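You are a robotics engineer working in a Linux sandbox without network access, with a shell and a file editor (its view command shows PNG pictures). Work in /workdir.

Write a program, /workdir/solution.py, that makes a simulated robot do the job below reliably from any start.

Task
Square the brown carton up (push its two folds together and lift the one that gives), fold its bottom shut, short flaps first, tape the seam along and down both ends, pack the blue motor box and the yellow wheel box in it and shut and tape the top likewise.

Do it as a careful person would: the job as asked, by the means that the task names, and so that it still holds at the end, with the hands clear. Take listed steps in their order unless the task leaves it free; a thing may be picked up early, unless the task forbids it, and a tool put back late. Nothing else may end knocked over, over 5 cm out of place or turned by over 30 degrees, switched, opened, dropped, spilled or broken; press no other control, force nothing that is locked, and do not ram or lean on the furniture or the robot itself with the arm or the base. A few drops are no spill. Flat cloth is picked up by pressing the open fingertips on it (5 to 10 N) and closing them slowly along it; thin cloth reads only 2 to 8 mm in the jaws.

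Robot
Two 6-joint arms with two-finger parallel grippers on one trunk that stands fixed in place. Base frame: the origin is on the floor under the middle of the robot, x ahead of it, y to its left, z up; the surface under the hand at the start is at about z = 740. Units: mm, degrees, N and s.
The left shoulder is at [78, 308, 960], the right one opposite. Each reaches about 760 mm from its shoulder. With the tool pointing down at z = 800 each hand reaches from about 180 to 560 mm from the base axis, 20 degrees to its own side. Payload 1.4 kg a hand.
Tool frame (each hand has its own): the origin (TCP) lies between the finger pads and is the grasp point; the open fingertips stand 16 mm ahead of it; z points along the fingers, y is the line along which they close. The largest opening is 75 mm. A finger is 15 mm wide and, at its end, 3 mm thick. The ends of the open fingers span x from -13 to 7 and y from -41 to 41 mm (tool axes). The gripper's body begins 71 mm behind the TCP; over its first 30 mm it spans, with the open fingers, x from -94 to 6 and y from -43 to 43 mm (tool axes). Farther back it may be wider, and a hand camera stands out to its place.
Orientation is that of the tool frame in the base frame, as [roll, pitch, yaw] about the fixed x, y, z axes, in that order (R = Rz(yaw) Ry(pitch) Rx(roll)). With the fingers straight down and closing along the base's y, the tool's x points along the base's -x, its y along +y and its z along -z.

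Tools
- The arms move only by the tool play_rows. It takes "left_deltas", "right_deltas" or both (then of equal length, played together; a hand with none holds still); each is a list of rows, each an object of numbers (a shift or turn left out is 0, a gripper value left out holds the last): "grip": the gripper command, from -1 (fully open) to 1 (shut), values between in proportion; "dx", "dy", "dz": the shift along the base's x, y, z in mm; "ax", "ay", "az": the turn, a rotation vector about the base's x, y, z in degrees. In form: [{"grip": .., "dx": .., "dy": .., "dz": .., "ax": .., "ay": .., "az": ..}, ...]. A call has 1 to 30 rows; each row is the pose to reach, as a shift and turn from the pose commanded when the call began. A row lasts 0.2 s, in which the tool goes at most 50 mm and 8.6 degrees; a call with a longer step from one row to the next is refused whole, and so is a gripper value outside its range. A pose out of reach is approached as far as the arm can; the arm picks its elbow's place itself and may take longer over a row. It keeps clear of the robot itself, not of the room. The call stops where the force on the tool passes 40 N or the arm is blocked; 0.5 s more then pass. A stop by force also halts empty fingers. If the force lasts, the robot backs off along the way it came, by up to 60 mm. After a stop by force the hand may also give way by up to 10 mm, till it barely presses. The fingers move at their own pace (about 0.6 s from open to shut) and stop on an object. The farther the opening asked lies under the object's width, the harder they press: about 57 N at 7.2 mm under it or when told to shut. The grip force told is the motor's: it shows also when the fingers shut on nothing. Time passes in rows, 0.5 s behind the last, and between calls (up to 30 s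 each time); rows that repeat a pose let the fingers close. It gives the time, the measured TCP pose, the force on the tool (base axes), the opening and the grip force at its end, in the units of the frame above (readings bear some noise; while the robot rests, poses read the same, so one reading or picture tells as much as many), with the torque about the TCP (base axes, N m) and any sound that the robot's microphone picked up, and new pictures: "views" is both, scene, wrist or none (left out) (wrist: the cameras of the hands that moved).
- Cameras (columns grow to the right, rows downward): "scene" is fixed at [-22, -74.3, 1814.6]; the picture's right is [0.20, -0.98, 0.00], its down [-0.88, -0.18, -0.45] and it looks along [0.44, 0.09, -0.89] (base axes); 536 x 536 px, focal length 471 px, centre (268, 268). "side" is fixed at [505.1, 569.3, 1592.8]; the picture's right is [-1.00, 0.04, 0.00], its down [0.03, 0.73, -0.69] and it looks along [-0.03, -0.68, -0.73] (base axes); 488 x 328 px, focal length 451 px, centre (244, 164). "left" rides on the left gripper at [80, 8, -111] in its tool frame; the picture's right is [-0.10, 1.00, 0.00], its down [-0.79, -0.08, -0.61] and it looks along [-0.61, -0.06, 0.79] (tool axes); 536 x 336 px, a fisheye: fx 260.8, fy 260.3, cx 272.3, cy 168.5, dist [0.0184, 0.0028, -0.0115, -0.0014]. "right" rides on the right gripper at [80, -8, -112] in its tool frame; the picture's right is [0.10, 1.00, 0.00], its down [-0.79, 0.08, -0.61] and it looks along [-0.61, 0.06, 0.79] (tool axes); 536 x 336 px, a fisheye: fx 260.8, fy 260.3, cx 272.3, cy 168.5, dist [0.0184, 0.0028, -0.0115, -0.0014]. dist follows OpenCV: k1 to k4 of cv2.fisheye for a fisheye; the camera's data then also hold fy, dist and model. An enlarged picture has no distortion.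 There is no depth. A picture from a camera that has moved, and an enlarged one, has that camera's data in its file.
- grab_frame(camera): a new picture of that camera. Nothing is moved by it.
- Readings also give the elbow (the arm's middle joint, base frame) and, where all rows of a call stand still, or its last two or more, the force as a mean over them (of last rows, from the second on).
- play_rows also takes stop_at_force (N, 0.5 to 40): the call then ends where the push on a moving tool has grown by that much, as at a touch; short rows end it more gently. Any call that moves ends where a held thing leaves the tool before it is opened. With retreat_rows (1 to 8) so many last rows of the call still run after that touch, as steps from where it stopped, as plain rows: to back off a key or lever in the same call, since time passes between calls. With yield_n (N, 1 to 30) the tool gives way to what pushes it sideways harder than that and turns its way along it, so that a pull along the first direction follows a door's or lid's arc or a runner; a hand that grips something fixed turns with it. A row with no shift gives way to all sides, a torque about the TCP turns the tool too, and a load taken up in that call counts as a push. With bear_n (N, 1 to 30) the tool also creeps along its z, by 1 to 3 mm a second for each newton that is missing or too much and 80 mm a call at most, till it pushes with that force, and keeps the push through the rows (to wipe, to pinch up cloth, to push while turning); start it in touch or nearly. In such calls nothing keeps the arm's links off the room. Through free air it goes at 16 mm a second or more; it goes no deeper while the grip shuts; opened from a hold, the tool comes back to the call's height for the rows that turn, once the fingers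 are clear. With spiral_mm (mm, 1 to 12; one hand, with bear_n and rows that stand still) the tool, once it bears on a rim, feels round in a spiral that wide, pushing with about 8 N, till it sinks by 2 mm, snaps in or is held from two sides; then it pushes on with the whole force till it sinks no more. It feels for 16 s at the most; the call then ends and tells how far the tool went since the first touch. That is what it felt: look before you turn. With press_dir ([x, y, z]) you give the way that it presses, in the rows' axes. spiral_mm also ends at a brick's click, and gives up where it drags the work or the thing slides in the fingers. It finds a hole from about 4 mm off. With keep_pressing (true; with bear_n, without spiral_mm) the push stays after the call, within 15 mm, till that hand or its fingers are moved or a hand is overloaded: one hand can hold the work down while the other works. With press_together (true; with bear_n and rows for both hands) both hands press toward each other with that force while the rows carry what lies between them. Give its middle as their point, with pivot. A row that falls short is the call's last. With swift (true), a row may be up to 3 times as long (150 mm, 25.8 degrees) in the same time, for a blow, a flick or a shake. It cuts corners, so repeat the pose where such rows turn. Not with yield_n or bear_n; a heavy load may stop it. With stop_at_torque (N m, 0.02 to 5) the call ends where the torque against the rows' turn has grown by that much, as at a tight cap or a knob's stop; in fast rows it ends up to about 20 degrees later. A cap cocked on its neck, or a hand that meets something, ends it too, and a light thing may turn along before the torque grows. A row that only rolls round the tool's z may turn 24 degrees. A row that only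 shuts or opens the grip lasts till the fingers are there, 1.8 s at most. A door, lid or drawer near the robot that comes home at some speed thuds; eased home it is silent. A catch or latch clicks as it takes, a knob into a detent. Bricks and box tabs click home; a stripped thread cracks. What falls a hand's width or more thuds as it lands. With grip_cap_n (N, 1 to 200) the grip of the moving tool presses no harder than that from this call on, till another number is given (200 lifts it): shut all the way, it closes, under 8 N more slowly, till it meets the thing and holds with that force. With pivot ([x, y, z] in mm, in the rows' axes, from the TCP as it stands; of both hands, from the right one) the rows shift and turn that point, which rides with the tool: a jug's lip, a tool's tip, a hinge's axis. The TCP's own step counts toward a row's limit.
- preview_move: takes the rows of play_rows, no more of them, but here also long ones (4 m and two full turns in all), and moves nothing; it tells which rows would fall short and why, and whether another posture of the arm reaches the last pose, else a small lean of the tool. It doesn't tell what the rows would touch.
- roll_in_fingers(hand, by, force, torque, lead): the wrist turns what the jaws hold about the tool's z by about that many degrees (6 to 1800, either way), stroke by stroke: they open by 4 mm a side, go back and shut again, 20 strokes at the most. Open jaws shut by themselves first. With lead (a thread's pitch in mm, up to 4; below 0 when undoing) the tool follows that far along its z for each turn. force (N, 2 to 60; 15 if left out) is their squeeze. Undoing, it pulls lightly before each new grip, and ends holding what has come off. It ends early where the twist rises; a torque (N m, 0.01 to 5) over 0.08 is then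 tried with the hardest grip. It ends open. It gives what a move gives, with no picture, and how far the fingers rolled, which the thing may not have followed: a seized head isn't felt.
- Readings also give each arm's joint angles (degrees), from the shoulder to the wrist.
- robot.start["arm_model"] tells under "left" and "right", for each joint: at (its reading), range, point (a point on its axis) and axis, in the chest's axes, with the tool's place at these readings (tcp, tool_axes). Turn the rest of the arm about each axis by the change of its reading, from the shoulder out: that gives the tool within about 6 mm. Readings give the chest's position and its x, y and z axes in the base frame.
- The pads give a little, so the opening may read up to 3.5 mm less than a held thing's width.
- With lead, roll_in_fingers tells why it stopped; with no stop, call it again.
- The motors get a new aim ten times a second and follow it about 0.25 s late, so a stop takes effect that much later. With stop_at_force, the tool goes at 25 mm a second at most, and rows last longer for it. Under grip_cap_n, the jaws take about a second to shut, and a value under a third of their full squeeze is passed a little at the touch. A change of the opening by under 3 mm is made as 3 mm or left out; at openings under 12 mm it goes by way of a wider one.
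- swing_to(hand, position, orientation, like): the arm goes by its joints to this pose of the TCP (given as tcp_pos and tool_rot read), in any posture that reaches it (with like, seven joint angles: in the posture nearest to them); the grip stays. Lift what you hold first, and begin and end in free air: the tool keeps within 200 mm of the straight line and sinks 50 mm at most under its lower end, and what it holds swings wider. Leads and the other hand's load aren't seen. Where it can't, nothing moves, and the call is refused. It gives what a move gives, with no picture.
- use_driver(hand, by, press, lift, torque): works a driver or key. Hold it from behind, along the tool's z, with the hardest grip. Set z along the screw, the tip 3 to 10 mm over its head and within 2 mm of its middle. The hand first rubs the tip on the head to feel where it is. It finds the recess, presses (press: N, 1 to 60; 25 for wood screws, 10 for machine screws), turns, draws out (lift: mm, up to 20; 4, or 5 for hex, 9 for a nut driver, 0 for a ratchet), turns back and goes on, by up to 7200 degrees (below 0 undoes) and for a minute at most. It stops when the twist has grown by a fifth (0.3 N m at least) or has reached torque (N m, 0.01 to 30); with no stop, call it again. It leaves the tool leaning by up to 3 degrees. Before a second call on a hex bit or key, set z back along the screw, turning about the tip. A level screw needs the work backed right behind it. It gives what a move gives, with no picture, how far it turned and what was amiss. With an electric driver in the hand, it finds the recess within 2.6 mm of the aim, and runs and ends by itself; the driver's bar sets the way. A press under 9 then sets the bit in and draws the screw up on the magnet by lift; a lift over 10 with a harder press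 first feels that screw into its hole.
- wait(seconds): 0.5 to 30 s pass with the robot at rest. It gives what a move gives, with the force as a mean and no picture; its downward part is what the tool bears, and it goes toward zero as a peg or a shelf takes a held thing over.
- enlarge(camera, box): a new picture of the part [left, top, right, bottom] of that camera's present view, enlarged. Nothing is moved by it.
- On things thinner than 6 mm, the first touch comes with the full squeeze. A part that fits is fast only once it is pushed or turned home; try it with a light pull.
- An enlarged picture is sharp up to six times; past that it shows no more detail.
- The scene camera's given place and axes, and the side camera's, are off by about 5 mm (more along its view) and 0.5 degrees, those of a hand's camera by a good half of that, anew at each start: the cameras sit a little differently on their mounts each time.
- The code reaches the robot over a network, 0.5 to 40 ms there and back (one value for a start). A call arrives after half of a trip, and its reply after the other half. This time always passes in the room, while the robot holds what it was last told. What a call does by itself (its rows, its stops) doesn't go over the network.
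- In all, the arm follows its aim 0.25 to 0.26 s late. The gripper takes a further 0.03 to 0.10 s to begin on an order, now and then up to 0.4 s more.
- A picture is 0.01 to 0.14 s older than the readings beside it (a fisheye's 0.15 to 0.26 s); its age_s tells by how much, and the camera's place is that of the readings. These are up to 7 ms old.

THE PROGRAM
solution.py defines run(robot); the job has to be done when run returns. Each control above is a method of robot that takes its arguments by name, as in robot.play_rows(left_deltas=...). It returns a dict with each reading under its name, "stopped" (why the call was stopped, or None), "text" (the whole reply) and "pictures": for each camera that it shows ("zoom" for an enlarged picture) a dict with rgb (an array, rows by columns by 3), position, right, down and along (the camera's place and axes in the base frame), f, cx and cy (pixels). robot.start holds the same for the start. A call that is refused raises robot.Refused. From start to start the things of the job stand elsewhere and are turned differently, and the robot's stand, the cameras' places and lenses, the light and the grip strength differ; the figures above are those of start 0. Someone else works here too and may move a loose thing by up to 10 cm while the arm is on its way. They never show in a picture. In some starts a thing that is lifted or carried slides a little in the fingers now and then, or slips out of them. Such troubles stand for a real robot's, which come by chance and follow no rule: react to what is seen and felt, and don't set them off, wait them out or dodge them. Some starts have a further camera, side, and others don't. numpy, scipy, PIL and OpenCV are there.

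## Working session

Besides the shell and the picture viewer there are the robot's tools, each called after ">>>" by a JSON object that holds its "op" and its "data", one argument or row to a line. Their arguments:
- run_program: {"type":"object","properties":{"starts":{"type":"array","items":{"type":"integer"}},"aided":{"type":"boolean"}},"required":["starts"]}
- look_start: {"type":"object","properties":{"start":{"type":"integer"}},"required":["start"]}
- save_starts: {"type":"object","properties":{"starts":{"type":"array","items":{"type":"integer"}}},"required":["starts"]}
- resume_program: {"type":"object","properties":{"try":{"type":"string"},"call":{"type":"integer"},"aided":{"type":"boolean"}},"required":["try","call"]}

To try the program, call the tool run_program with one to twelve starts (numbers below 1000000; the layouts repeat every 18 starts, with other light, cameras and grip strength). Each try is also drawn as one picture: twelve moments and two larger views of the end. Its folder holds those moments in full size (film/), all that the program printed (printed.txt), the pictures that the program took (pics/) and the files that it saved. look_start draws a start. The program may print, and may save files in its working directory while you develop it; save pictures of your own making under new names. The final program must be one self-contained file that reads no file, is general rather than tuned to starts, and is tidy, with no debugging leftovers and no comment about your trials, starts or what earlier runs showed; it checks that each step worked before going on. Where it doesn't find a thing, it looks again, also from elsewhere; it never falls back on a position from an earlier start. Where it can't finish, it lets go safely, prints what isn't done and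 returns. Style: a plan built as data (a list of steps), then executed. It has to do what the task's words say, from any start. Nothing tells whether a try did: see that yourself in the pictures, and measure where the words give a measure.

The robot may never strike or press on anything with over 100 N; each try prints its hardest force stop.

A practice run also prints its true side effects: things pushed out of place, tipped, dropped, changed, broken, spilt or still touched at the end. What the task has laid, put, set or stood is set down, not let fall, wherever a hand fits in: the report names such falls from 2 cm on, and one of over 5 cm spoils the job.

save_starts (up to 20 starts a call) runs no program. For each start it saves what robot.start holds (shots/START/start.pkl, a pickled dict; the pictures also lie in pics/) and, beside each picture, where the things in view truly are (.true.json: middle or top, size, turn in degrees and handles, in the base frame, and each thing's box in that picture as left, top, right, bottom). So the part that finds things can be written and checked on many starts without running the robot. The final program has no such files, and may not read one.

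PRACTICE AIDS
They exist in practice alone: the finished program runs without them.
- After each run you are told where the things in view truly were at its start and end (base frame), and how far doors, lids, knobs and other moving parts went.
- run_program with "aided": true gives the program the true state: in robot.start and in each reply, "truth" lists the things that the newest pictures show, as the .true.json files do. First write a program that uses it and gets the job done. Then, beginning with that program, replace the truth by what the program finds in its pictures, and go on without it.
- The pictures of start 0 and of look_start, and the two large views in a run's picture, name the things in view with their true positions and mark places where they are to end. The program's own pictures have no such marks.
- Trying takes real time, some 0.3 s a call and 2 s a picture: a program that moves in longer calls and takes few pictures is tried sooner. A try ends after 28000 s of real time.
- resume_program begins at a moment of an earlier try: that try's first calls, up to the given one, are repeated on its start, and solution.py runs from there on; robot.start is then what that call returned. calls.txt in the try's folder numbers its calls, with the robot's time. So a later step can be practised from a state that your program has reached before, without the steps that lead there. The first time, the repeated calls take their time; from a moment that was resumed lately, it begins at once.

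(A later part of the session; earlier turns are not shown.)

>>> {"op": "run_program", "data": {
  "starts": [0,2,6,7,8,13,36,38,42,43,44,49],
  "aided": true
}}

```text
start 0: the program ran to its end; ended at 406 s after 202 calls; force stops 0; side effects: none; picture: runs/064_start0/film.png
truly, at the start (base frame, mm): brown carton middle [511.0, -171.0, 742.0], turned -136.0 degrees; blue motor box middle [668.0, -21.0, 764.0], turned -43.0 degrees; brown carton inside top [480.0, -139.0, 828.0], turned -136.0 degrees; yellow wheel box middle [592.0, 81.0, 760.0], turned -133.0 degrees; red tape gun middle [183.0, -499.0, 769.0], turned -27.0 degrees; brown carton right wall middle [365.0, -315.0, 745.0], turned to 2.0 degrees (shut 90.0, open 0.0); brown carton right top flap middle [428.0, -379.0, 745.0], turned to -0.0 degrees (shut 90.0, open 0.0); brown carton back wall middle [390.0, -290.0, 752.0], turned to 178.0 degrees (shut 90.0, open 0.0); brown carton right bottom flap middle [302.0, -250.0, 745.0], turned to -0.0 degrees (shut 90.0, open 0.0); brown carton back top flap middle [455.0, -357.0, 752.0], turned to 0.0 degrees (shut 90.0, open 0.0); brown carton back bottom flap middle [324.0, -223.0, 752.0], turned to 0.0 degrees (shut 90.0, open 0.0)
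truly, at the end (base frame, mm): brown carton middle [511.0, -171.0, 742.0], turned -136.0 degrees; blue motor box middle [668.0, -21.0, 764.0], turned -43.0 degrees; brown carton inside top [480.0, -139.0, 828.0], turned -136.0 degrees; yellow wheel box middle [592.0, 81.0, 760.0], turned -133.0 degrees; red tape gun middle [183.0, -499.0, 769.0], turned -27.0 degrees; brown carton right wall middle [365.0, -315.0, 745.0], turned to 2.0 degrees (shut 90.0, open 0.0); brown carton right top flap middle [428.0, -379.0, 745.0], turned to -0.0 degrees (shut 90.0, open 0.0); brown carton right bottom flap middle [302.0, -250.0, 745.0], turned to -0.0 degrees (shut 90.0, open 0.0); brown carton back wall middle [390.0, -290.0, 752.0], turned to 178.0 degrees (shut 90.0, open 0.0); brown carton back top flap middle [455.0, -357.0, 752.0], turned to 0.0 degrees (shut 90.0, open 0.0); brown carton back bottom flap middle [324.0, -223.0, 752.0], turned to 0.0 degrees (shut 90.0, open 0.0)
truly, parts that move: brown carton right wall turns from 90 (shut) to 0 (open) degrees: 2 at the start, 2 to 2 on the way, 2 at the end; brown carton right top flap turns from 90 (shut) to 0 (open) degrees: -0 at the start, -0 to -0 on the way, -0 at the end; brown carton back wall turns from 90 (shut) to 0 (open) degrees: 178 at the start, 178 to 178 on the way, 178 at the end; brown carton right bottom flap turns from 90 (shut) to 0 (open) degrees: -0 at the start, -0 to -0 on the way, -0 at the end; brown carton back top flap turns from 90 (shut) to 0 (open) degrees: 0 at the start, 0 to 0 on the way, 0 at the end; brown carton back bottom flap turns from 90 (shut) to 0 (open) degrees: 0 at the start, 0 to 0 on the way, 0 at the end; brown carton left bottom flap turns from 90 (shut) to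 0 (open) degrees: 0 at the start, 0 to 0 on the way, 0 at the end; brown carton front bottom flap turns from 90 (shut) to 0 (open) degrees: 0 at the start, 0 to 0 on the way, 0 at the end
TROUBLE in 1 calibrate the arms and cameras : Trouble("the hands' pictures of the leaflet do not agree")

start 2: the program ran to its end; ended at 391 s after 200 calls; force stops 0; side effects: none; picture: runs/064_start2/film.png
truly, at the start (base frame, mm): brown carton middle [340.0, -203.0, 742.0], turned -133.0 degrees; blue motor box middle [653.0, -31.0, 764.0], turned 40.0 degrees; brown carton inside top [307.0, -173.0, 828.0], turned -133.0 degrees; yellow wheel box middle [446.0, -22.0, 760.0], turned 86.0 degrees; brown carton back top flap middle [294.0, -392.0, 752.0], turned to 0.0 degrees (shut 90.0, open 0.0); brown carton front top flap middle [409.0, -266.0, 742.0], turned to 0.0 degrees (shut 90.0, open 0.0); brown carton back wall middle [225.0, -328.0, 752.0], turned to 178.0 degrees (shut 90.0, open 0.0); brown carton left top flap middle [430.0, -238.0, 749.0], turned to 0.0 degrees (shut 90.0, open 0.0); brown carton left wall middle [364.0, -177.0, 749.0], turned to 2.0 degrees (shut 90.0, open 0.0); leaflet middle [543.0, -440.0, 873.0], turned -136.0 degrees; brown carton back bottom flap middle [156.0, -265.0, 752.0], turned to 0.0 degrees (shut 90.0, open 0.0); brown carton front bottom flap middle [271.0, -140.0, 742.0], turned to 0.0 degrees (shut 90.0, open 0.0); brown carton left bottom flap middle [297.0, -116.0, 749.0], turned to 0.0 degrees (shut 90.0, open 0.0); red tape gun middle [110.0, -522.0, 769.0], turned -55.0 degrees
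truly, at the end (base frame, mm): brown carton middle [340.0, -203.0, 742.0], turned -133.0 degrees; blue motor box middle [653.0, -31.0, 764.0], turned 40.0 degrees; brown carton inside top [307.0, -173.0, 828.0], turned -133.0 degrees; yellow wheel box middle [446.0, -22.0, 760.0], turned 86.0 degrees; red tape gun middle [110.0, -522.0, 769.0], turned -55.0 degrees; brown carton back top flap middle [294.0, -392.0, 752.0], turned to 0.0 degrees (shut 90.0, open 0.0); brown carton back wall middle [225.0, -328.0, 752.0], turned to 178.0 degrees (shut 90.0, open 0.0); brown carton back bottom flap middle [156.0, -265.0, 752.0], turned to 0.0 degrees (shut 90.0, open 0.0); leaflet middle [543.0, -440.0, 873.0], turned -136.0 degrees; brown carton front top flap middle [409.0, -266.0, 742.0], turned to 0.0 degrees (shut 90.0, open 0.0); brown carton left top flap middle [430.0, -238.0, 749.0], turned to 0.0 degrees (shut 90.0, open 0.0); brown carton left wall middle [364.0, -177.0, 749.0], turned to 2.0 degrees (shut 90.0, open 0.0); brown carton front bottom flap middle [271.0, -140.0, 742.0], turned to 0.0 degrees (shut 90.0, open 0.0); brown carton left bottom flap middle [297.0, -116.0, 749.0], turned to 0.0 degrees (shut 90.0, open 0.0)
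truly, parts that move: brown carton back top flap turns from 90 (shut) to 0 (open) degrees: 0 at the start, 0 to 0 on the way, 0 at the end; brown carton front top flap turns from 90 (shut) to 0 (open) degrees: 0 at the start, 0 to 0 on the way, 0 at the end; brown carton back wall turns from 90 (shut) to 0 (open) degrees: 178 at the start, 178 to 178 on the way, 178 at the end; brown carton left top flap turns from 90 (shut) to 0 (open) degrees: 0 at the start, 0 to 0 on the way, 0 at the end; brown carton left wall turns from 90 (shut) to 0 (open) degrees: 2 at the start, 2 to 2 on the way, 2 at the end; brown carton back bottom flap turns from 90 (shut) to 0 (open) degrees: 0 at the start, 0 to 0 on the way, 0 at the end; brown carton front bottom flap turns from 90 (shut) to 0 (open) degrees: 0 at the start, 0 to 0 on the way, 0 at the end; brown carton left bottom flap turns from 90 (shut) to 0 (open) degrees: 0 at the start, 0 to 0 on the way, 0 at the end
TROUBLE in 1 calibrate the arms and cameras : Trouble("the hands' pictures of the leaflet do not agree")

start 6: the program ran to its end; ended at 393 s after 200 calls; force stops 0; side effects: none; picture: runs/064_start6/film.png
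truly, at the start (base frame, mm): brown carton middle [506.0, -244.0, 742.0], turned -135.0 degrees; blue motor box middle [684.0, -140.0, 764.0], turned -2.0 degrees; brown carton inside top [474.0, -212.0, 828.0], turned -135.0 degrees; yellow wheel box middle [595.0, -11.0, 760.0], turned -154.0 degrees; brown carton back bottom flap middle [319.0, -298.0, 752.0], turned to 0.0 degrees (shut 90.0, open 0.0); brown carton right bottom flap middle [297.0, -325.0, 745.0], turned to -0.0 degrees (shut 90.0, open 0.0); brown carton back wall middle [385.0, -364.0, 752.0], turned to 178.0 degrees (shut 90.0, open 0.0); brown carton front bottom flap middle [439.0, -178.0, 742.0], turned to 0.0 degrees (shut 90.0, open 0.0); brown carton left bottom flap middle [467.0, -156.0, 749.0], turned to 0.0 degrees (shut 90.0, open 0.0); brown carton back top flap middle [452.0, -430.0, 752.0], turned to 0.0 degrees (shut 90.0, open 0.0); brown carton right top flap middle [424.0, -453.0, 745.0], turned to -0.0 degrees (shut 90.0, open 0.0); brown carton left wall middle [530.0, -219.0, 749.0], turned to 2.0 degrees (shut 90.0, open 0.0); red tape gun middle [218.0, -566.0, 769.0], turned -35.0 degrees; brown carton front top flap middle [572.0, -310.0, 742.0], turned to 0.0 degrees (shut 90.0, open 0.0); brown carton left top flap middle [594.0, -283.0, 749.0], turned to 0.0 degrees (shut 90.0, open 0.0)
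truly, at the end (base frame, mm): brown carton middle [506.0, -244.0, 742.0], turned -135.0 degrees; blue motor box middle [684.0, -140.0, 764.0], turned -2.0 degrees; brown carton inside top [474.0, -212.0, 828.0], turned -135.0 degrees; yellow wheel box middle [595.0, -11.0, 760.0], turned -154.0 degrees; red tape gun middle [218.0, -566.0, 769.0], turned -35.0 degrees; brown carton right wall middle [360.0, -389.0, 745.0], turned to 2.0 degrees (shut 90.0, open 0.0); brown carton right bottom flap middle [297.0, -325.0, 745.0], turned to -0.0 degrees (shut 90.0, open 0.0); brown carton back wall middle [385.0, -364.0, 752.0], turned to 178.0 degrees (shut 90.0, open 0.0); brown carton back bottom flap middle [319.0, -298.0, 752.0], turned to 0.0 degrees (shut 90.0, open 0.0); brown carton right top flap middle [424.0, -453.0, 745.0], turned to -0.0 degrees (shut 90.0, open 0.0); brown carton back top flap middle [452.0, -430.0, 752.0], turned to 0.0 degrees (shut 90.0, open 0.0); brown carton front bottom flap middle [439.0, -178.0, 742.0], turned to 0.0 degrees (shut 90.0, open 0.0)
truly, parts that move: brown carton back bottom flap turns from 90 (shut) to 0 (open) degrees: 0 at the start, 0 to 0 on the way, 0 at the end; brown carton right bottom flap turns from 90 (shut) to 0 (open) degrees: -0 at the start, -0 to -0 on the way, -0 at the end; brown carton back wall turns from 90 (shut) to 0 (open) degrees: 178 at the start, 178 to 178 on the way, 178 at the end; brown carton front bottom flap turns from 90 (shut) to 0 (open) degrees: 0 at the start, 0 to 0 on the way, 0 at the end; brown carton left bottom flap turns from 90 (shut) to 0 (open) degrees: 0 at the start, 0 to 0 on the way, 0 at the end; brown carton back top flap turns from 90 (shut) to 0 (open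) degrees: 0 at the start, 0 to 0 on the way, 0 at the end; brown carton right top flap turns from 90 (shut) to 0 (open) degrees: -0 at the start, -0 to -0 on the way, -0 at the end; brown carton left wall turns from 90 (shut) to 0 (open) degrees: 2 at the start, 2 to 2 on the way, 2 at the end
TROUBLE in 1 calibrate the arms and cameras : Trouble("the hands' pictures of the leaflet do not agree")

start 7: the program ran to its end; ended at 397 s after 200 calls; force stops 0; side effects: none; picture: runs/064_start7/film.png
truly, at the start (base frame, mm): blue motor box middle [584.0, 368.0, 764.0], turned -155.0 degrees; brown carton inside top [456.0, 68.0, 828.0], turned -86.0 degrees; yellow wheel box middle [373.0, 344.0, 760.0], turned -115.0 degrees; red tape gun middle [499.0, -362.0, 769.0], turned 10.0 degrees; brown carton right bottom flap middle [425.0, -140.0, 745.0], turned to -0.0 degrees (shut 90.0, open 0.0); brown carton back bottom flap middle [418.0, -105.0, 752.0], turned to 0.0 degrees (shut 90.0, open 0.0); brown carton back wall middle [512.0, -98.0, 752.0], turned to 178.0 degrees (shut 90.0, open 0.0)
truly, at the end (base frame, mm): blue motor box middle [584.0, 368.0, 764.0], turned -155.0 degrees; brown carton inside top [456.0, 68.0, 828.0], turned -86.0 degrees; yellow wheel box middle [373.0, 344.0, 760.0], turned -115.0 degrees; brown carton left bottom flap middle [408.0, 100.0, 749.0], turned to 0.0 degrees (shut 90.0, open 0.0); red tape gun middle [499.0, -362.0, 769.0], turned 10.0 degrees; brown carton front bottom flap middle [407.0, 65.0, 742.0], turned to 0.0 degrees (shut 90.0, open 0.0); brown carton left wall middle [498.0, 106.0, 749.0], turned to 2.0 degrees (shut 90.0, open 0.0); brown carton right bottom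 flap middle [425.0, -140.0, 745.0], turned to -0.0 degrees (shut 90.0, open 0.0)
truly, parts that move: brown carton right bottom flap turns from 90 (shut) to 0 (open) degrees: -0 at the start, -0 to -0 on the way, -0 at the end; brown carton back bottom flap turns from 90 (shut) to 0 (open) degrees: 0 at the start, 0 to 0 on the way, 0 at the end; brown carton back wall turns from 90 (shut) to 0 (open) degrees: 178 at the start, 178 to 178 on the way, 178 at the end; brown carton left bottom flap turns from 90 (shut) to 0 (open) degrees: 0 at the start, 0 to 0 on the way, 0 at the end; brown carton front bottom flap turns from 90 (shut) to 0 (open) degrees: 0 at the start, 0 to 0 on the way, 0 at the end; brown carton left wall turns from 90 (shut) to 0 (open) degrees: 2 at the start, 2 to 2 on the way, 2 at the end; brown carton left top flap turns from 90 (shut) to 0 (open) degrees: 0 at the start, 0 to 0 on the way, 0 at the end; brown carton front top flap turns from 90 (shut) to 0 (open) degrees: 0 at the start, 0 to 0 on the way, 0 at the end
TROUBLE in 1 calibrate the arms and cameras : Trouble("the hands' pictures of the leaflet do not agree")

start 8: the program ran to its end; ended at 391 s after 201 calls; force stops 0; side effects: none; picture: runs/064_start8/film.png
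truly, at the start (base frame, mm): brown carton middle [400.0, -209.0, 742.0], turned -135.0 degrees; blue motor box middle [642.0, -71.0, 764.0], turned -25.0 degrees; brown carton inside top [368.0, -177.0, 828.0], turned -135.0 degrees; yellow wheel box middle [535.0, -119.0, 760.0], turned -45.0 degrees; brown carton back wall middle [279.0, -329.0, 752.0], turned to 178.0 degrees (shut 90.0, open 0.0); brown carton back bottom flap middle [213.0, -262.0, 752.0], turned to 0.0 degrees (shut 90.0, open 0.0); brown carton right bottom flap middle [191.0, -290.0, 745.0], turned to -0.0 degrees (shut 90.0, open 0.0); brown carton front bottom flap middle [333.0, -142.0, 742.0], turned to 0.0 degrees (shut 90.0, open 0.0); brown carton back top flap middle [346.0, -395.0, 752.0], turned to 0.0 degrees (shut 90.0, open 0.0); brown carton left wall middle [424.0, -184.0, 749.0], turned to 2.0 degrees (shut 90.0, open 0.0); brown carton left bottom flap middle [361.0, -120.0, 749.0], turned to 0.0 degrees (shut 90.0, open 0.0); brown carton front top flap middle [466.0, -275.0, 742.0], turned to 0.0 degrees (shut 90.0, open 0.0); brown carton left top flap middle [488.0, -247.0, 749.0], turned to 0.0 degrees (shut 90.0, open 0.0); leaflet middle [551.0, -480.0, 873.0], turned -135.0 degrees; red tape gun middle [112.0, -530.0, 769.0], turned -35.0 degrees
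truly, at the end (base frame, mm): brown carton middle [400.0, -209.0, 742.0], turned -135.0 degrees; blue motor box middle [642.0, -71.0, 764.0], turned -25.0 degrees; brown carton inside top [368.0, -177.0, 828.0], turned -135.0 degrees; yellow wheel box middle [535.0, -119.0, 760.0], turned -45.0 degrees; red tape gun middle [112.0, -530.0, 769.0], turned -35.0 degrees; brown carton right top flap middle [318.0, -417.0, 745.0], turned to -0.0 degrees (shut 90.0, open 0.0); brown carton right wall middle [254.0, -354.0, 745.0], turned to 2.0 degrees (shut 90.0, open 0.0); brown carton back top flap middle [346.0, -395.0, 752.0], turned to 0.0 degrees (shut 90.0, open 0.0); brown carton back wall middle [279.0, -329.0, 752.0], turned to 178.0 degrees (shut 90.0, open 0.0); brown carton back bottom flap middle [213.0, -262.0, 752.0], turned to 0.0 degrees (shut 90.0, open 0.0); leaflet middle [551.0, -480.0, 873.0], turned -135.0 degrees; brown carton front top flap middle [466.0, -275.0, 742.0], turned to 0.0 degrees (shut 90.0, open 0.0); brown carton left top flap middle [488.0, -247.0, 749.0], turned to 0.0 degrees (shut 90.0, open 0.0); brown carton left wall middle [424.0, -184.0, 749.0], turned to 2.0 degrees (shut 90.0, open 0.0); brown carton front bottom flap middle [333.0, -142.0, 742.0], turned to 0.0 degrees (shut 90.0, open 0.0); brown carton left bottom flap middle [361.0, -120.0, 749.0], turned to 0.0 degrees (shut 90.0, open 0.0)
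truly, parts that move: brown carton back wall turns from 90 (shut) to 0 (open) degrees: 178 at the start, 178 to 178 on the way, 178 at the end; brown carton back bottom flap turns from 90 (shut) to 0 (open) degrees: 0 at the start, 0 to 0 on the way, 0 at the end; brown carton right bottom flap turns from 90 (shut) to 0 (open) degrees: -0 at the start, -0 to -0 on the way, -0 at the end; brown carton front bottom flap turns from 90 (shut) to 0 (open) degrees: 0 at the start, 0 to 0 on the way, 0 at the end; brown carton back top flap turns from 90 (shut) to 0 (open) degrees: 0 at the start, 0 to 0 on the way, 0 at the end; brown carton left wall turns from 90 (shut) to 0 (open) degrees: 2 at the start, 2 to 2 on the way, 2 at the end; brown carton left bottom flap turns from 90 (shut) to 0 (open) degrees: 0 at the start, 0 to 0 on the way, 0 at the end; brown carton front top flap turns from 90 (shut) to 0 (open) degrees: 0 at the start, 0 to 0 on the way, 0 at the end
TROUBLE in 1 calibrate the arms and cameras : Trouble("the hands' pictures of the leaflet do not agree")

start 13: the program ran to its end; ended at 414 s after 202 calls; force stops 0; side effects: none; picture: runs/064_start13/film.png
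truly, at the start (base frame, mm): brown carton middle [351.0, 121.0, 742.0], turned -82.0 degrees; blue motor box middle [336.0, 425.0, 764.0], turned 148.0 degrees; brown carton inside top [307.0, 114.0, 828.0], turned -82.0 degrees; yellow wheel box middle [579.0, 337.0, 760.0], turned -21.0 degrees; red tape gun middle [480.0, -366.0, 769.0], turned 34.0 degrees; brown carton right bottom flap middle [292.0, -95.0, 745.0], turned to -0.0 degrees (shut 90.0, open 0.0); brown carton right wall middle [381.0, -82.0, 745.0], turned to 2.0 degrees (shut 90.0, open 0.0); brown carton back bottom flap middle [283.0, -61.0, 752.0], turned to 0.0 degrees (shut 90.0, open 0.0); brown carton back wall middle [375.0, -47.0, 752.0], turned to 178.0 degrees (shut 90.0, open 0.0); brown carton back top flap middle [468.0, -33.0, 752.0], turned to 0.0 degrees (shut 90.0, open 0.0)
truly, at the end (base frame, mm): blue motor box middle [336.0, 425.0, 764.0], turned 148.0 degrees; brown carton inside top [307.0, 114.0, 828.0], turned -82.0 degrees; yellow wheel box middle [579.0, 337.0, 760.0], turned -21.0 degrees; brown carton left bottom flap middle [257.0, 143.0, 749.0], turned to 0.0 degrees (shut 90.0, open 0.0); brown carton left wall middle [346.0, 156.0, 749.0], turned to 2.0 degrees (shut 90.0, open 0.0); brown carton front bottom flap middle [258.0, 107.0, 742.0], turned to 0.0 degrees (shut 90.0, open 0.0); brown carton left top flap middle [435.0, 169.0, 749.0], turned to 0.0 degrees (shut 90.0, open 0.0); red tape gun middle [480.0, -366.0, 769.0], turned 34.0 degrees; brown carton front top flap middle [444.0, 135.0, 742.0], turned to 0.0 degrees (shut 90.0, open 0.0); brown carton right bottom flap middle [292.0, -95.0, 745.0], turned to -0.0 degrees (shut 90.0,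 open 0.0)
truly, parts that move: brown carton right bottom flap turns from 90 (shut) to 0 (open) degrees: -0 at the start, -0 to -0 on the way, -0 at the end; brown carton right wall turns from 90 (shut) to 0 (open) degrees: 2 at the start, 2 to 2 on the way, 2 at the end; brown carton back bottom flap turns from 90 (shut) to 0 (open) degrees: 0 at the start, 0 to 0 on the way, 0 at the end; brown carton back wall turns from 90 (shut) to 0 (open) degrees: 178 at the start, 178 to 178 on the way, 178 at the end; brown carton back top flap turns from 90 (shut) to 0 (open) degrees: 0 at the start, 0 to 0 on the way, 0 at the end; brown carton left bottom flap turns from 90 (shut) to 0 (open) degrees: 0 at the start, 0 to 0 on the way, 0 at the end; brown carton left wall turns from 90 (shut) to 0 (open) degrees: 2 at the start, 2 to 2 on the way, 2 at the end; brown carton front bottom flap turns from 90 (shut) to 0 (open) degrees: 0 at the start, 0 to 0 on the way, 0 at the end
TROUBLE in 1 calibrate the arms and cameras : Trouble("the hands' pictures of the leaflet do not agree")

start 36: the program ran to its end; ended at 393 s after 201 calls; force stops 0; side effects: none; picture: runs/064_start36/film.png
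truly, at the start (base frame, mm): blue motor box middle [668.0, -21.0, 764.0], turned -43.0 degrees; brown carton inside top [480.0, -139.0, 828.0], turned -136.0 degrees; yellow wheel box middle [592.0, 81.0, 760.0], turned -133.0 degrees; brown carton back bottom flap middle [324.0, -223.0, 752.0], turned to 0.0 degrees (shut 90.0, open 0.0); brown carton right bottom flap middle [302.0, -250.0, 745.0], turned to -0.0 degrees (shut 90.0, open 0.0); brown carton back wall middle [390.0, -290.0, 752.0], turned to 178.0 degrees (shut 90.0, open 0.0); brown carton back top flap middle [455.0, -357.0, 752.0], turned to 0.0 degrees (shut 90.0, open 0.0); brown carton front bottom flap middle [446.0, -104.0, 742.0], turned to 0.0 degrees (shut 90.0, open 0.0); brown carton left bottom flap middle [473.0, -82.0, 749.0], turned to 0.0 degrees (shut 90.0, open 0.0); brown carton left wall middle [536.0, -147.0, 749.0], turned to 2.0 degrees (shut 90.0, open 0.0); brown carton front top flap middle [577.0, -238.0, 742.0], turned to 0.0 degrees (shut 90.0, open 0.0); brown carton left top flap middle [599.0, -211.0, 749.0], turned to 0.0 degrees (shut 90.0, open 0.0); red tape gun middle [183.0, -499.0, 769.0], turned -27.0 degrees; leaflet middle [669.0, -372.0, 873.0], turned -132.0 degrees
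truly, at the end (base frame, mm): brown carton middle [511.0, -171.0, 742.0], turned -136.0 degrees; blue motor box middle [668.0, -21.0, 764.0], turned -43.0 degrees; brown carton inside top [480.0, -139.0, 828.0], turned -136.0 degrees; yellow wheel box middle [592.0, 81.0, 760.0], turned -133.0 degrees; red tape gun middle [183.0, -499.0, 769.0], turned -27.0 degrees; brown carton right wall middle [365.0, -315.0, 745.0], turned to 2.0 degrees (shut 90.0, open 0.0); brown carton right top flap middle [428.0, -379.0, 745.0], turned to -0.0 degrees (shut 90.0, open 0.0); brown carton right bottom flap middle [302.0, -250.0, 745.0], turned to -0.0 degrees (shut 90.0, open 0.0); brown carton back wall middle [390.0, -290.0, 752.0], turned to 178.0 degrees (shut 90.0, open 0.0); brown carton back top flap middle [455.0, -357.0, 752.0], turned to 0.0 degrees (shut 90.0, open 0.0); brown carton back bottom flap middle [324.0, -223.0, 752.0], turned to 0.0 degrees (shut 90.0, open 0.0)
truly, parts that move: brown carton back bottom flap turns from 90 (shut) to 0 (open) degrees: 0 at the start, 0 to 0 on the way, 0 at the end; brown carton right bottom flap turns from 90 (shut) to 0 (open) degrees: -0 at the start, -0 to -0 on the way, -0 at the end; brown carton back wall turns from 90 (shut) to 0 (open) degrees: 178 at the start, 178 to 178 on the way, 178 at the end; brown carton back top flap turns from 90 (shut) to 0 (open) degrees: 0 at the start, 0 to 0 on the way, 0 at the end; brown carton front bottom flap turns from 90 (shut) to 0 (open) degrees: 0 at the start, 0 to 0 on the way, 0 at the end; brown carton left bottom flap turns from 90 (shut) to 0 (open) degrees: 0 at the start, 0 to 0 on the way, 0 at the end; brown carton left wall turns from 90 (shut) to 0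 (open) degrees: 2 at the start, 2 to 2 on the way, 2 at the end; brown carton front top flap turns from 90 (shut) to 0 (open) degrees: 0 at the start, 0 to 0 on the way, 0 at the end
TROUBLE in 1 calibrate the arms and cameras : Trouble("the hands' pictures of the leaflet do not agree")

start 38: the program ran to its end; ended at 384 s after 200 calls; force stops 0; side effects: none; picture: runs/064_start38/film.png
truly, at the start (base frame, mm): brown carton middle [340.0, -203.0, 742.0], turned -133.0 degrees; blue motor box middle [653.0, -31.0, 764.0], turned 40.0 degrees; brown carton inside top [307.0, -173.0, 828.0], turned -133.0 degrees; yellow wheel box middle [446.0, -22.0, 760.0], turned 86.0 degrees; brown carton back wall middle [225.0, -328.0, 752.0], turned to 178.0 degrees (shut 90.0, open 0.0); brown carton left wall middle [364.0, -177.0, 749.0], turned to 2.0 degrees (shut 90.0, open 0.0); brown carton back top flap middle [294.0, -392.0, 752.0], turned to 0.0 degrees (shut 90.0, open 0.0); brown carton front top flap middle [409.0, -266.0, 742.0], turned to 0.0 degrees (shut 90.0, open 0.0); brown carton back bottom flap middle [156.0, -265.0, 752.0], turned to 0.0 degrees (shut 90.0, open 0.0); brown carton left top flap middle [430.0, -238.0, 749.0], turned to 0.0 degrees (shut 90.0, open 0.0); brown carton front bottom flap middle [271.0, -140.0, 742.0], turned to 0.0 degrees (shut 90.0, open 0.0); brown carton left bottom flap middle [297.0, -116.0, 749.0], turned to 0.0 degrees (shut 90.0, open 0.0); leaflet middle [543.0, -440.0, 873.0], turned -136.0 degrees; red tape gun middle [110.0, -522.0, 769.0], turned -55.0 degrees
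truly, at the end (base frame, mm): blue motor box middle [653.0, -31.0, 764.0], turned 40.0 degrees; brown carton inside top [307.0, -173.0, 828.0], turned -133.0 degrees; yellow wheel box middle [446.0, -22.0, 760.0], turned 86.0 degrees; red tape gun middle [110.0, -522.0, 769.0], turned -55.0 degrees; brown carton back top flap middle [294.0, -392.0, 752.0], turned to 0.0 degrees (shut 90.0, open 0.0); brown carton back wall middle [225.0, -328.0, 752.0], turned to 178.0 degrees (shut 90.0, open 0.0); brown carton back bottom flap middle [156.0, -265.0, 752.0], turned to 0.0 degrees (shut 90.0, open 0.0); leaflet middle [543.0, -440.0, 873.0], turned -136.0 degrees; brown carton front top flap middle [409.0, -266.0, 742.0], turned to 0.0 degrees (shut 90.0, open 0.0); brown carton left top flap middle [430.0, -238.0, 749.0], turned to 0.0 degrees (shut 90.0, open 0.0); brown carton left wall middle [364.0, -177.0, 749.0], turned to 2.0 degrees (shut 90.0, open 0.0); brown carton front bottom flap middle [271.0, -140.0, 742.0], turned to 0.0 degrees (shut 90.0, open 0.0); brown carton left bottom flap middle [297.0, -116.0, 749.0], turned to 0.0 degrees (shut 90.0, open 0.0)
truly, parts that move: brown carton back wall turns from 90 (shut) to 0 (open) degrees: 178 at the start, 178 to 178 on the way, 178 at the end; brown carton left wall turns from 90 (shut) to 0 (open) degrees: 2 at the start, 2 to 2 on the way, 2 at the end; brown carton back top flap turns from 90 (shut) to 0 (open) degrees: 0 at the start, 0 to 0 on the way, 0 at the end; brown carton front top flap turns from 90 (shut) to 0 (open) degrees: 0 at the start, 0 to 0 on the way, 0 at the end; brown carton back bottom flap turns from 90 (shut) to 0 (open) degrees: 0 at the start, 0 to 0 on the way,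 0 at the end; brown carton left top flap turns from 90 (shut) to 0 (open) degrees: 0 at the start, 0 to 0 on the way, 0 at the end; brown carton front bottom flap turns from 90 (shut) to 0 (open) degrees: 0 at the start, 0 to 0 on the way, 0 at the end; brown carton left bottom flap turns from 90 (shut) to 0 (open) degrees: 0 at the start, 0 to 0 on the way, 0 at the end
TROUBLE in 1 calibrate the arms and cameras : Trouble("the hands' pictures of the leaflet do not agree")

start 42: the program ran to its end; ended at 393 s after 201 calls; force stops 0; side effects: none; picture: runs/064_start42/film.png
truly, at the start (base frame, mm): brown carton middle [506.0, -244.0, 742.0], turned -135.0 degrees; blue motor box middle [684.0, -140.0, 764.0], turned -2.0 degrees; brown carton inside top [474.0, -212.0, 828.0], turned -135.0 degrees; yellow wheel box middle [595.0, -11.0, 760.0], turned -154.0 degrees; brown carton back bottom flap middle [319.0, -298.0, 752.0], turned to 0.0 degrees (shut 90.0, open 0.0); brown carton right bottom flap middle [297.0, -325.0, 745.0], turned to -0.0 degrees (shut 90.0, open 0.0); brown carton back wall middle [385.0, -364.0, 752.0], turned to 178.0 degrees (shut 90.0, open 0.0); brown carton front bottom flap middle [439.0, -178.0, 742.0], turned to 0.0 degrees (shut 90.0, open 0.0); brown carton left bottom flap middle [467.0, -156.0, 749.0], turned to 0.0 degrees (shut 90.0, open 0.0); brown carton left wall middle [530.0, -219.0, 749.0], turned to 2.0 degrees (shut 90.0, open 0.0); brown carton back top flap middle [452.0, -430.0, 752.0], turned to 0.0 degrees (shut 90.0, open 0.0); brown carton front top flap middle [572.0, -310.0, 742.0], turned to 0.0 degrees (shut 90.0, open 0.0); brown carton left top flap middle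 [594.0, -283.0, 749.0], turned to 0.0 degrees (shut 90.0, open 0.0); red tape gun middle [218.0, -566.0, 769.0], turned -35.0 degrees
truly, at the end (base frame, mm): brown carton middle [506.0, -244.0, 742.0], turned -135.0 degrees; blue motor box middle [684.0, -140.0, 764.0], turned -2.0 degrees; brown carton inside top [474.0, -212.0, 828.0], turned -135.0 degrees; yellow wheel box middle [595.0, -11.0, 760.0], turned -154.0 degrees; red tape gun middle [218.0, -566.0, 769.0], turned -35.0 degrees; brown carton right wall middle [360.0, -389.0, 745.0], turned to 2.0 degrees (shut 90.0, open 0.0); brown carton right bottom flap middle [297.0, -325.0, 745.0], turned to -0.0 degrees (shut 90.0, open 0.0); brown carton back wall middle [385.0, -364.0, 752.0], turned to 178.0 degrees (shut 90.0, open 0.0); brown carton back bottom flap middle [319.0, -298.0, 752.0], turned to 0.0 degrees (shut 90.0, open 0.0); brown carton right top flap middle [424.0, -453.0, 745.0], turned to -0.0 degrees (shut 90.0, open 0.0); brown carton back top flap middle [452.0, -430.0, 752.0], turned to 0.0 degrees (shut 90.0, open 0.0); brown carton front bottom flap middle [439.0, -178.0, 742.0], turned to 0.0 degrees (shut 90.0, open 0.0); brown carton front top flap middle [572.0, -310.0, 742.0], turned to 0.0 degrees (shut 90.0, open 0.0)
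truly, parts that move: brown carton back bottom flap turns from 90 (shut) to 0 (open) degrees: 0 at the start, 0 to 0 on the way, 0 at the end; brown carton right bottom flap turns from 90 (shut) to 0 (open) degrees: -0 at the start, -0 to -0 on the way, -0 at the end; brown carton back wall turns from 90 (shut) to 0 (open) degrees: 178 at the start, 178 to 178 on the way, 178 at the end; brown carton front bottom flap turns from 90 (shut) to 0 (open) degrees: 0 at the start, 0 to 0 on the way, 0 at the end; brown carton left bottom flap turns from 90 (shut) to 0 (open) degrees: 0 at the start, 0 to 0 on the way, 0 at the end; brown carton left wall turns from 90 (shut) to 0 (open) degrees: 2 at the start, 2 to 2 on the way, 2 at the end; brown carton back top flap turns from 90 (shut) to 0 (open) degrees: 0 at the start, 0 to 0 on the way, 0 at the end; brown carton front top flap turns from 90 (shut) to 0 (open) degrees: 0 at the start, 0 to 0 on the way, 0 at the end
TROUBLE in 1 calibrate the arms and cameras : Trouble("the hands' pictures of the leaflet do not agree")

start 43: the program ran to its end; ended at 412 s after 202 calls; force stops 0; side effects: none; picture: runs/064_start43/film.png
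truly, at the start (base frame, mm): brown carton middle [500.0, 71.0, 742.0], turned -86.0 degrees; blue motor box middle [584.0, 368.0, 764.0], turned -155.0 degrees; brown carton inside top [456.0, 68.0, 828.0], turned -86.0 degrees; yellow wheel box middle [373.0, 344.0, 760.0], turned -115.0 degrees; brown carton back bottom flap middle [418.0, -105.0, 752.0], turned to 0.0 degrees (shut 90.0, open 0.0); brown carton front bottom flap middle [407.0, 65.0, 742.0], turned to 0.0 degrees (shut 90.0, open 0.0); brown carton left bottom flap middle [408.0, 100.0, 749.0], turned to 0.0 degrees (shut 90.0, open 0.0); brown carton back wall middle [512.0, -98.0, 752.0], turned to 178.0 degrees (shut 90.0, open 0.0); brown carton left wall middle [498.0, 106.0, 749.0], turned to 2.0 degrees (shut 90.0, open 0.0); brown carton back top flap middle [606.0, -92.0, 752.0], turned to 0.0 degrees (shut 90.0, open 0.0); brown carton front top flap middle [594.0, 78.0, 742.0], turned to 0.0 degrees (shut 90.0, open 0.0); brown carton left top flap middle [588.0, 112.0, 749.0], turned to 0.0 degrees (shut 90.0, open 0.0); red tape gun middle [499.0, -362.0, 769.0], turned 10.0 degrees
truly, at the end (base frame, mm): brown carton middle [500.0, 71.0, 742.0], turned -86.0 degrees; blue motor box middle [584.0, 368.0, 764.0], turned -155.0 degrees; brown carton inside top [456.0, 68.0, 828.0], turned -86.0 degrees; yellow wheel box middle [373.0, 344.0, 760.0], turned -115.0 degrees; brown carton left bottom flap middle [408.0, 100.0, 749.0], turned to 0.0 degrees (shut 90.0, open 0.0); red tape gun middle [499.0, -362.0, 769.0], turned 10.0 degrees; brown carton front bottom flap middle [407.0, 65.0, 742.0], turned to 0.0 degrees (shut 90.0, open 0.0); brown carton left wall middle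 [498.0, 106.0, 749.0], turned to 2.0 degrees (shut 90.0, open 0.0); brown carton right bottom flap middle [425.0, -140.0, 745.0], turned to -0.0 degrees (shut 90.0, open 0.0)
truly, parts that move: brown carton back bottom flap turns from 90 (shut) to 0 (open) degrees: 0 at the start, 0 to 0 on the way, 0 at the end; brown carton front bottom flap turns from 90 (shut) to 0 (open) degrees: 0 at the start, 0 to 0 on the way, 0 at the end; brown carton left bottom flap turns from 90 (shut) to 0 (open) degrees: 0 at the start, 0 to 0 on the way, 0 at the end; brown carton back wall turns from 90 (shut) to 0 (open) degrees: 178 at the start, 178 to 178 on the way, 178 at the end; brown carton left wall turns from 90 (shut) to 0 (open) degrees: 2 at the start, 2 to 2 on the way, 2 at the end; brown carton back top flap turns from 90 (shut) to 0 (open) degrees: 0 at the start, 0 to 0 on the way, 0 at the end; brown carton front top flap turns from 90 (shut) to 0 (open) degrees: 0 at the start, 0 to 0 on the way, 0 at the end; brown carton left top flap turns from 90 (shut) to 0 (open) degrees: 0 at the start, 0 to 0 on the way, 0 at the end
TROUBLE in 1 calibrate the arms and cameras : Trouble("the hands' pictures of the leaflet do not agree")

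start 44: the program ran to its end; ended at 387 s after 202 calls; force stops 0; side effects: none; picture: runs/064_start44/film.png
truly, at the start (base frame, mm): brown carton middle [400.0, -209.0, 742.0], turned -135.0 degrees; blue motor box middle [642.0, -71.0, 764.0], turned -25.0 degrees; brown carton inside top [368.0, -177.0, 828.0], turned -135.0 degrees; yellow wheel box middle [535.0, -119.0, 760.0], turned -45.0 degrees; brown carton back wall middle [279.0, -329.0, 752.0], turned to 178.0 degrees (shut 90.0, open 0.0); brown carton back bottom flap middle [213.0, -262.0, 752.0], turned to 0.0 degrees (shut 90.0, open 0.0); brown carton right bottom flap middle [191.0, -290.0, 745.0], turned to -0.0 degrees (shut 90.0, open 0.0); brown carton back top flap middle [346.0, -395.0, 752.0], turned to 0.0 degrees (shut 90.0, open 0.0); brown carton front bottom flap middle [333.0, -142.0, 742.0], turned to 0.0 degrees (shut 90.0, open 0.0); brown carton left wall middle [424.0, -184.0, 749.0], turned to 2.0 degrees (shut 90.0, open 0.0); brown carton left bottom flap middle [361.0, -120.0, 749.0], turned to 0.0 degrees (shut 90.0, open 0.0); brown carton front top flap middle [466.0, -275.0, 742.0], turned to 0.0 degrees (shut 90.0, open 0.0); brown carton left top flap middle [488.0, -247.0, 749.0], turned to 0.0 degrees (shut 90.0, open 0.0); leaflet middle [551.0, -480.0, 873.0], turned -135.0 degrees; red tape gun middle [112.0, -530.0, 769.0], turned -35.0 degrees
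truly, at the end (base frame, mm): brown carton middle [400.0, -209.0, 742.0], turned -135.0 degrees; blue motor box middle [642.0, -71.0, 764.0], turned -25.0 degrees; brown carton inside top [368.0, -177.0, 828.0], turned -135.0 degrees; yellow wheel box middle [535.0, -119.0, 760.0], turned -45.0 degrees; red tape gun middle [112.0, -530.0, 769.0], turned -35.0 degrees; brown carton right top flap middle [318.0, -417.0, 745.0], turned to -0.0 degrees (shut 90.0, open 0.0); brown carton right wall middle [254.0, -354.0, 745.0], turned to 2.0 degrees (shut 90.0, open 0.0); brown carton back top flap middle [346.0, -395.0, 752.0], turned to 0.0 degrees (shut 90.0, open 0.0); brown carton back wall middle [279.0, -329.0, 752.0], turned to 178.0 degrees (shut 90.0, open 0.0); brown carton back bottom flap middle [213.0, -262.0, 752.0], turned to 0.0 degrees (shut 90.0, open 0.0); leaflet middle [551.0, -480.0, 873.0], turned -135.0 degrees; brown carton front top flap middle [466.0, -275.0, 742.0], turned to 0.0 degrees (shut 90.0, open 0.0); brown carton left top flap middle [488.0, -247.0, 749.0], turned to 0.0 degrees (shut 90.0, open 0.0); brown carton left wall middle [424.0, -184.0, 749.0], turned to 2.0 degrees (shut 90.0, open 0.0); brown carton front bottom flap middle [333.0, -142.0, 742.0], turned to 0.0 degrees (shut 90.0, open 0.0); brown carton left bottom flap middle [361.0, -120.0, 749.0], turned to 0.0 degrees (shut 90.0, open 0.0)
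truly, parts that move: brown carton back wall turns from 90 (shut) to 0 (open) degrees: 178 at the start, 178 to 178 on the way, 178 at the end; brown carton back bottom flap turns from 90 (shut) to 0 (open) degrees: 0 at the start, 0 to 0 on the way, 0 at the end; brown carton right bottom flap turns from 90 (shut) to 0 (open) degrees: -0 at the start, -0 to -0 on the way, -0 at the end; brown carton back top flap turns from 90 (shut) to 0 (open) degrees: 0 at the start, 0 to 0 on the way, 0 at the end; brown carton front bottom flap turns from 90 (shut) to 0 (open) degrees: 0 at the start, 0 to 0 on the way, 0 at the end; brown carton left wall turns from 90 (shut) to 0 (open) degrees: 2 at the start, 2 to 2 on the way, 2 at the end; brown carton left bottom flap turns from 90 (shut) to 0 (open) degrees: 0 at the start, 0 to 0 on the way, 0 at the end; brown carton front top flap turns from 90 (shut) to 0 (open) degrees: 0 at the start, 0 to 0 on the way, 0 at the end
TROUBLE in 1 calibrate the arms and cameras : Trouble("the hands' pictures of the leaflet do not agree")

start 49: the program ran to its end; ended at 414 s after 202 calls; force stops 0; side effects: none; picture: runs/064_start49/film.png
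truly, at the start (base frame, mm): brown carton middle [351.0, 121.0, 742.0], turned -82.0 degrees; blue motor box middle [336.0, 425.0, 764.0], turned 148.0 degrees; brown carton inside top [307.0, 114.0, 828.0], turned -82.0 degrees; yellow wheel box middle [579.0, 337.0, 760.0], turned -21.0 degrees; brown carton back bottom flap middle [283.0, -61.0, 752.0], turned to 0.0 degrees (shut 90.0, open 0.0); brown carton back wall middle [375.0, -47.0, 752.0], turned to 178.0 degrees (shut 90.0, open 0.0); brown carton front bottom flap middle [258.0, 107.0, 742.0], turned to 0.0 degrees (shut 90.0, open 0.0); brown carton left bottom flap middle [257.0, 143.0, 749.0], turned to 0.0 degrees (shut 90.0, open 0.0); brown carton left wall middle [346.0, 156.0, 749.0], turned to 2.0 degrees (shut 90.0, open 0.0); brown carton back top flap middle [468.0, -33.0, 752.0], turned to 0.0 degrees (shut 90.0, open 0.0); brown carton front top flap middle [444.0, 135.0, 742.0], turned to 0.0 degrees (shut 90.0, open 0.0); brown carton left top flap middle [435.0, 169.0, 749.0], turned to 0.0 degrees (shut 90.0, open 0.0); leaflet middle [697.0, 55.0, 873.0], turned -90.0 degrees
truly, at the end (base frame, mm): blue motor box middle [336.0, 425.0, 764.0], turned 148.0 degrees; brown carton inside top [307.0, 114.0, 828.0], turned -82.0 degrees; yellow wheel box middle [579.0, 337.0, 760.0], turned -21.0 degrees; brown carton left bottom flap middle [257.0, 143.0, 749.0], turned to 0.0 degrees (shut 90.0, open 0.0); brown carton left wall middle [346.0, 156.0, 749.0], turned to 2.0 degrees (shut 90.0, open 0.0); brown carton front bottom flap middle [258.0, 107.0, 742.0], turned to 0.0 degrees (shut 90.0, open 0.0); brown carton left top flap middle [435.0, 169.0, 749.0], turned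 to 0.0 degrees (shut 90.0, open 0.0); brown carton front top flap middle [444.0, 135.0, 742.0], turned to 0.0 degrees (shut 90.0, open 0.0); red tape gun middle [480.0, -366.0, 769.0], turned 34.0 degrees; brown carton right bottom flap middle [292.0, -95.0, 745.0], turned to -0.0 degrees (shut 90.0, open 0.0)
truly, parts that move: brown carton back bottom flap turns from 90 (shut) to 0 (open) degrees: 0 at the start, 0 to 0 on the way, 0 at the end; brown carton back wall turns from 90 (shut) to 0 (open) degrees: 178 at the start, 178 to 178 on the way, 178 at the end; brown carton front bottom flap turns from 90 (shut) to 0 (open) degrees: 0 at the start, 0 to 0 on the way, 0 at the end; brown carton left bottom flap turns from 90 (shut) to 0 (open) degrees: 0 at the start, 0 to 0 on the way, 0 at the end; brown carton left wall turns from 90 (shut) to 0 (open) degrees: 2 at the start, 2 to 2 on the way, 2 at the end; brown carton back top flap turns from 90 (shut) to 0 (open) degrees: 0 at the start, 0 to 0 on the way, 0 at the end; brown carton front top flap turns from 90 (shut) to 0 (open) degrees: 0 at the start, 0 to 0 on the way, 0 at the end; brown carton left top flap turns from 90 (shut) to 0 (open) degrees: 0 at the start, 0 to 0 on the way, 0 at the end
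TROUBLE in 1 calibrate the arms and cameras : Trouble("the hands' pictures of the leaflet do not agree")
```

```bash
cd /workdir; grep -h -E "sight|miss" runs/064_start{0,2,7,49}/log.txt; cat runs/064_start0/pics/007_scene.json runs/064_start0/pics/*zoom.json 2>/dev/null | head -c 1500; ls runs/064_start0/pics | head -24 | tr '\n' ' '
```

```text
   sightings [0, 0]
   sightings [0, 0]
   sightings [0, 0]
   sightings [0, 0]
   sightings [0, 0]
   sightings [0, 0]
   sightings [0, 0]
   sightings [0, 0]
   sightings [0, 0]
   sightings [0, 0]
   sightings [0, 0]
   sightings [0, 0]
{"position": [-22.0, -74.3, 1814.6], "right": [0.1973, -0.9803, 0.0], "down": [-0.8761, -0.1763, -0.4488], "along": [0.44, 0.0885, -0.8936], "f": 1148.4, "cx": -116.9, "cy": 397.1, "age_s": 0.016}{"position": [-22.0, -74.3, 1814.6], "right": [0.1973, -0.9803, 0.0], "down": [-0.8761, -0.1763, -0.4488], "along": [0.44, 0.0885, -0.8936], "f": 1148.4, "cx": -116.9, "cy": 397.1, "age_s": 0.014}{"position": [-22.0, -74.3, 1814.6], "right": [0.1973, -0.9803, 0.0], "down": [-0.8761, -0.1763, -0.4488], "along": [0.44, 0.0885, -0.8936], "f": 1148.4, "cx": -116.9, "cy": 397.1, "age_s": 0.039}000_left.json 000_left.png 000_right.json 000_right.png 000_scene.json 000_scene.png 000_side.json 000_side.png 003_scene.json 003_scene.png 004_left.json 004_left.png 005_right.json 005_right.png 008_scene.json 008_scene.png 009_zoom.json 009_zoom.png 013_left.json 013_left.png 017_left.json 017_left.png 021_left.json 021_left.png 
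```

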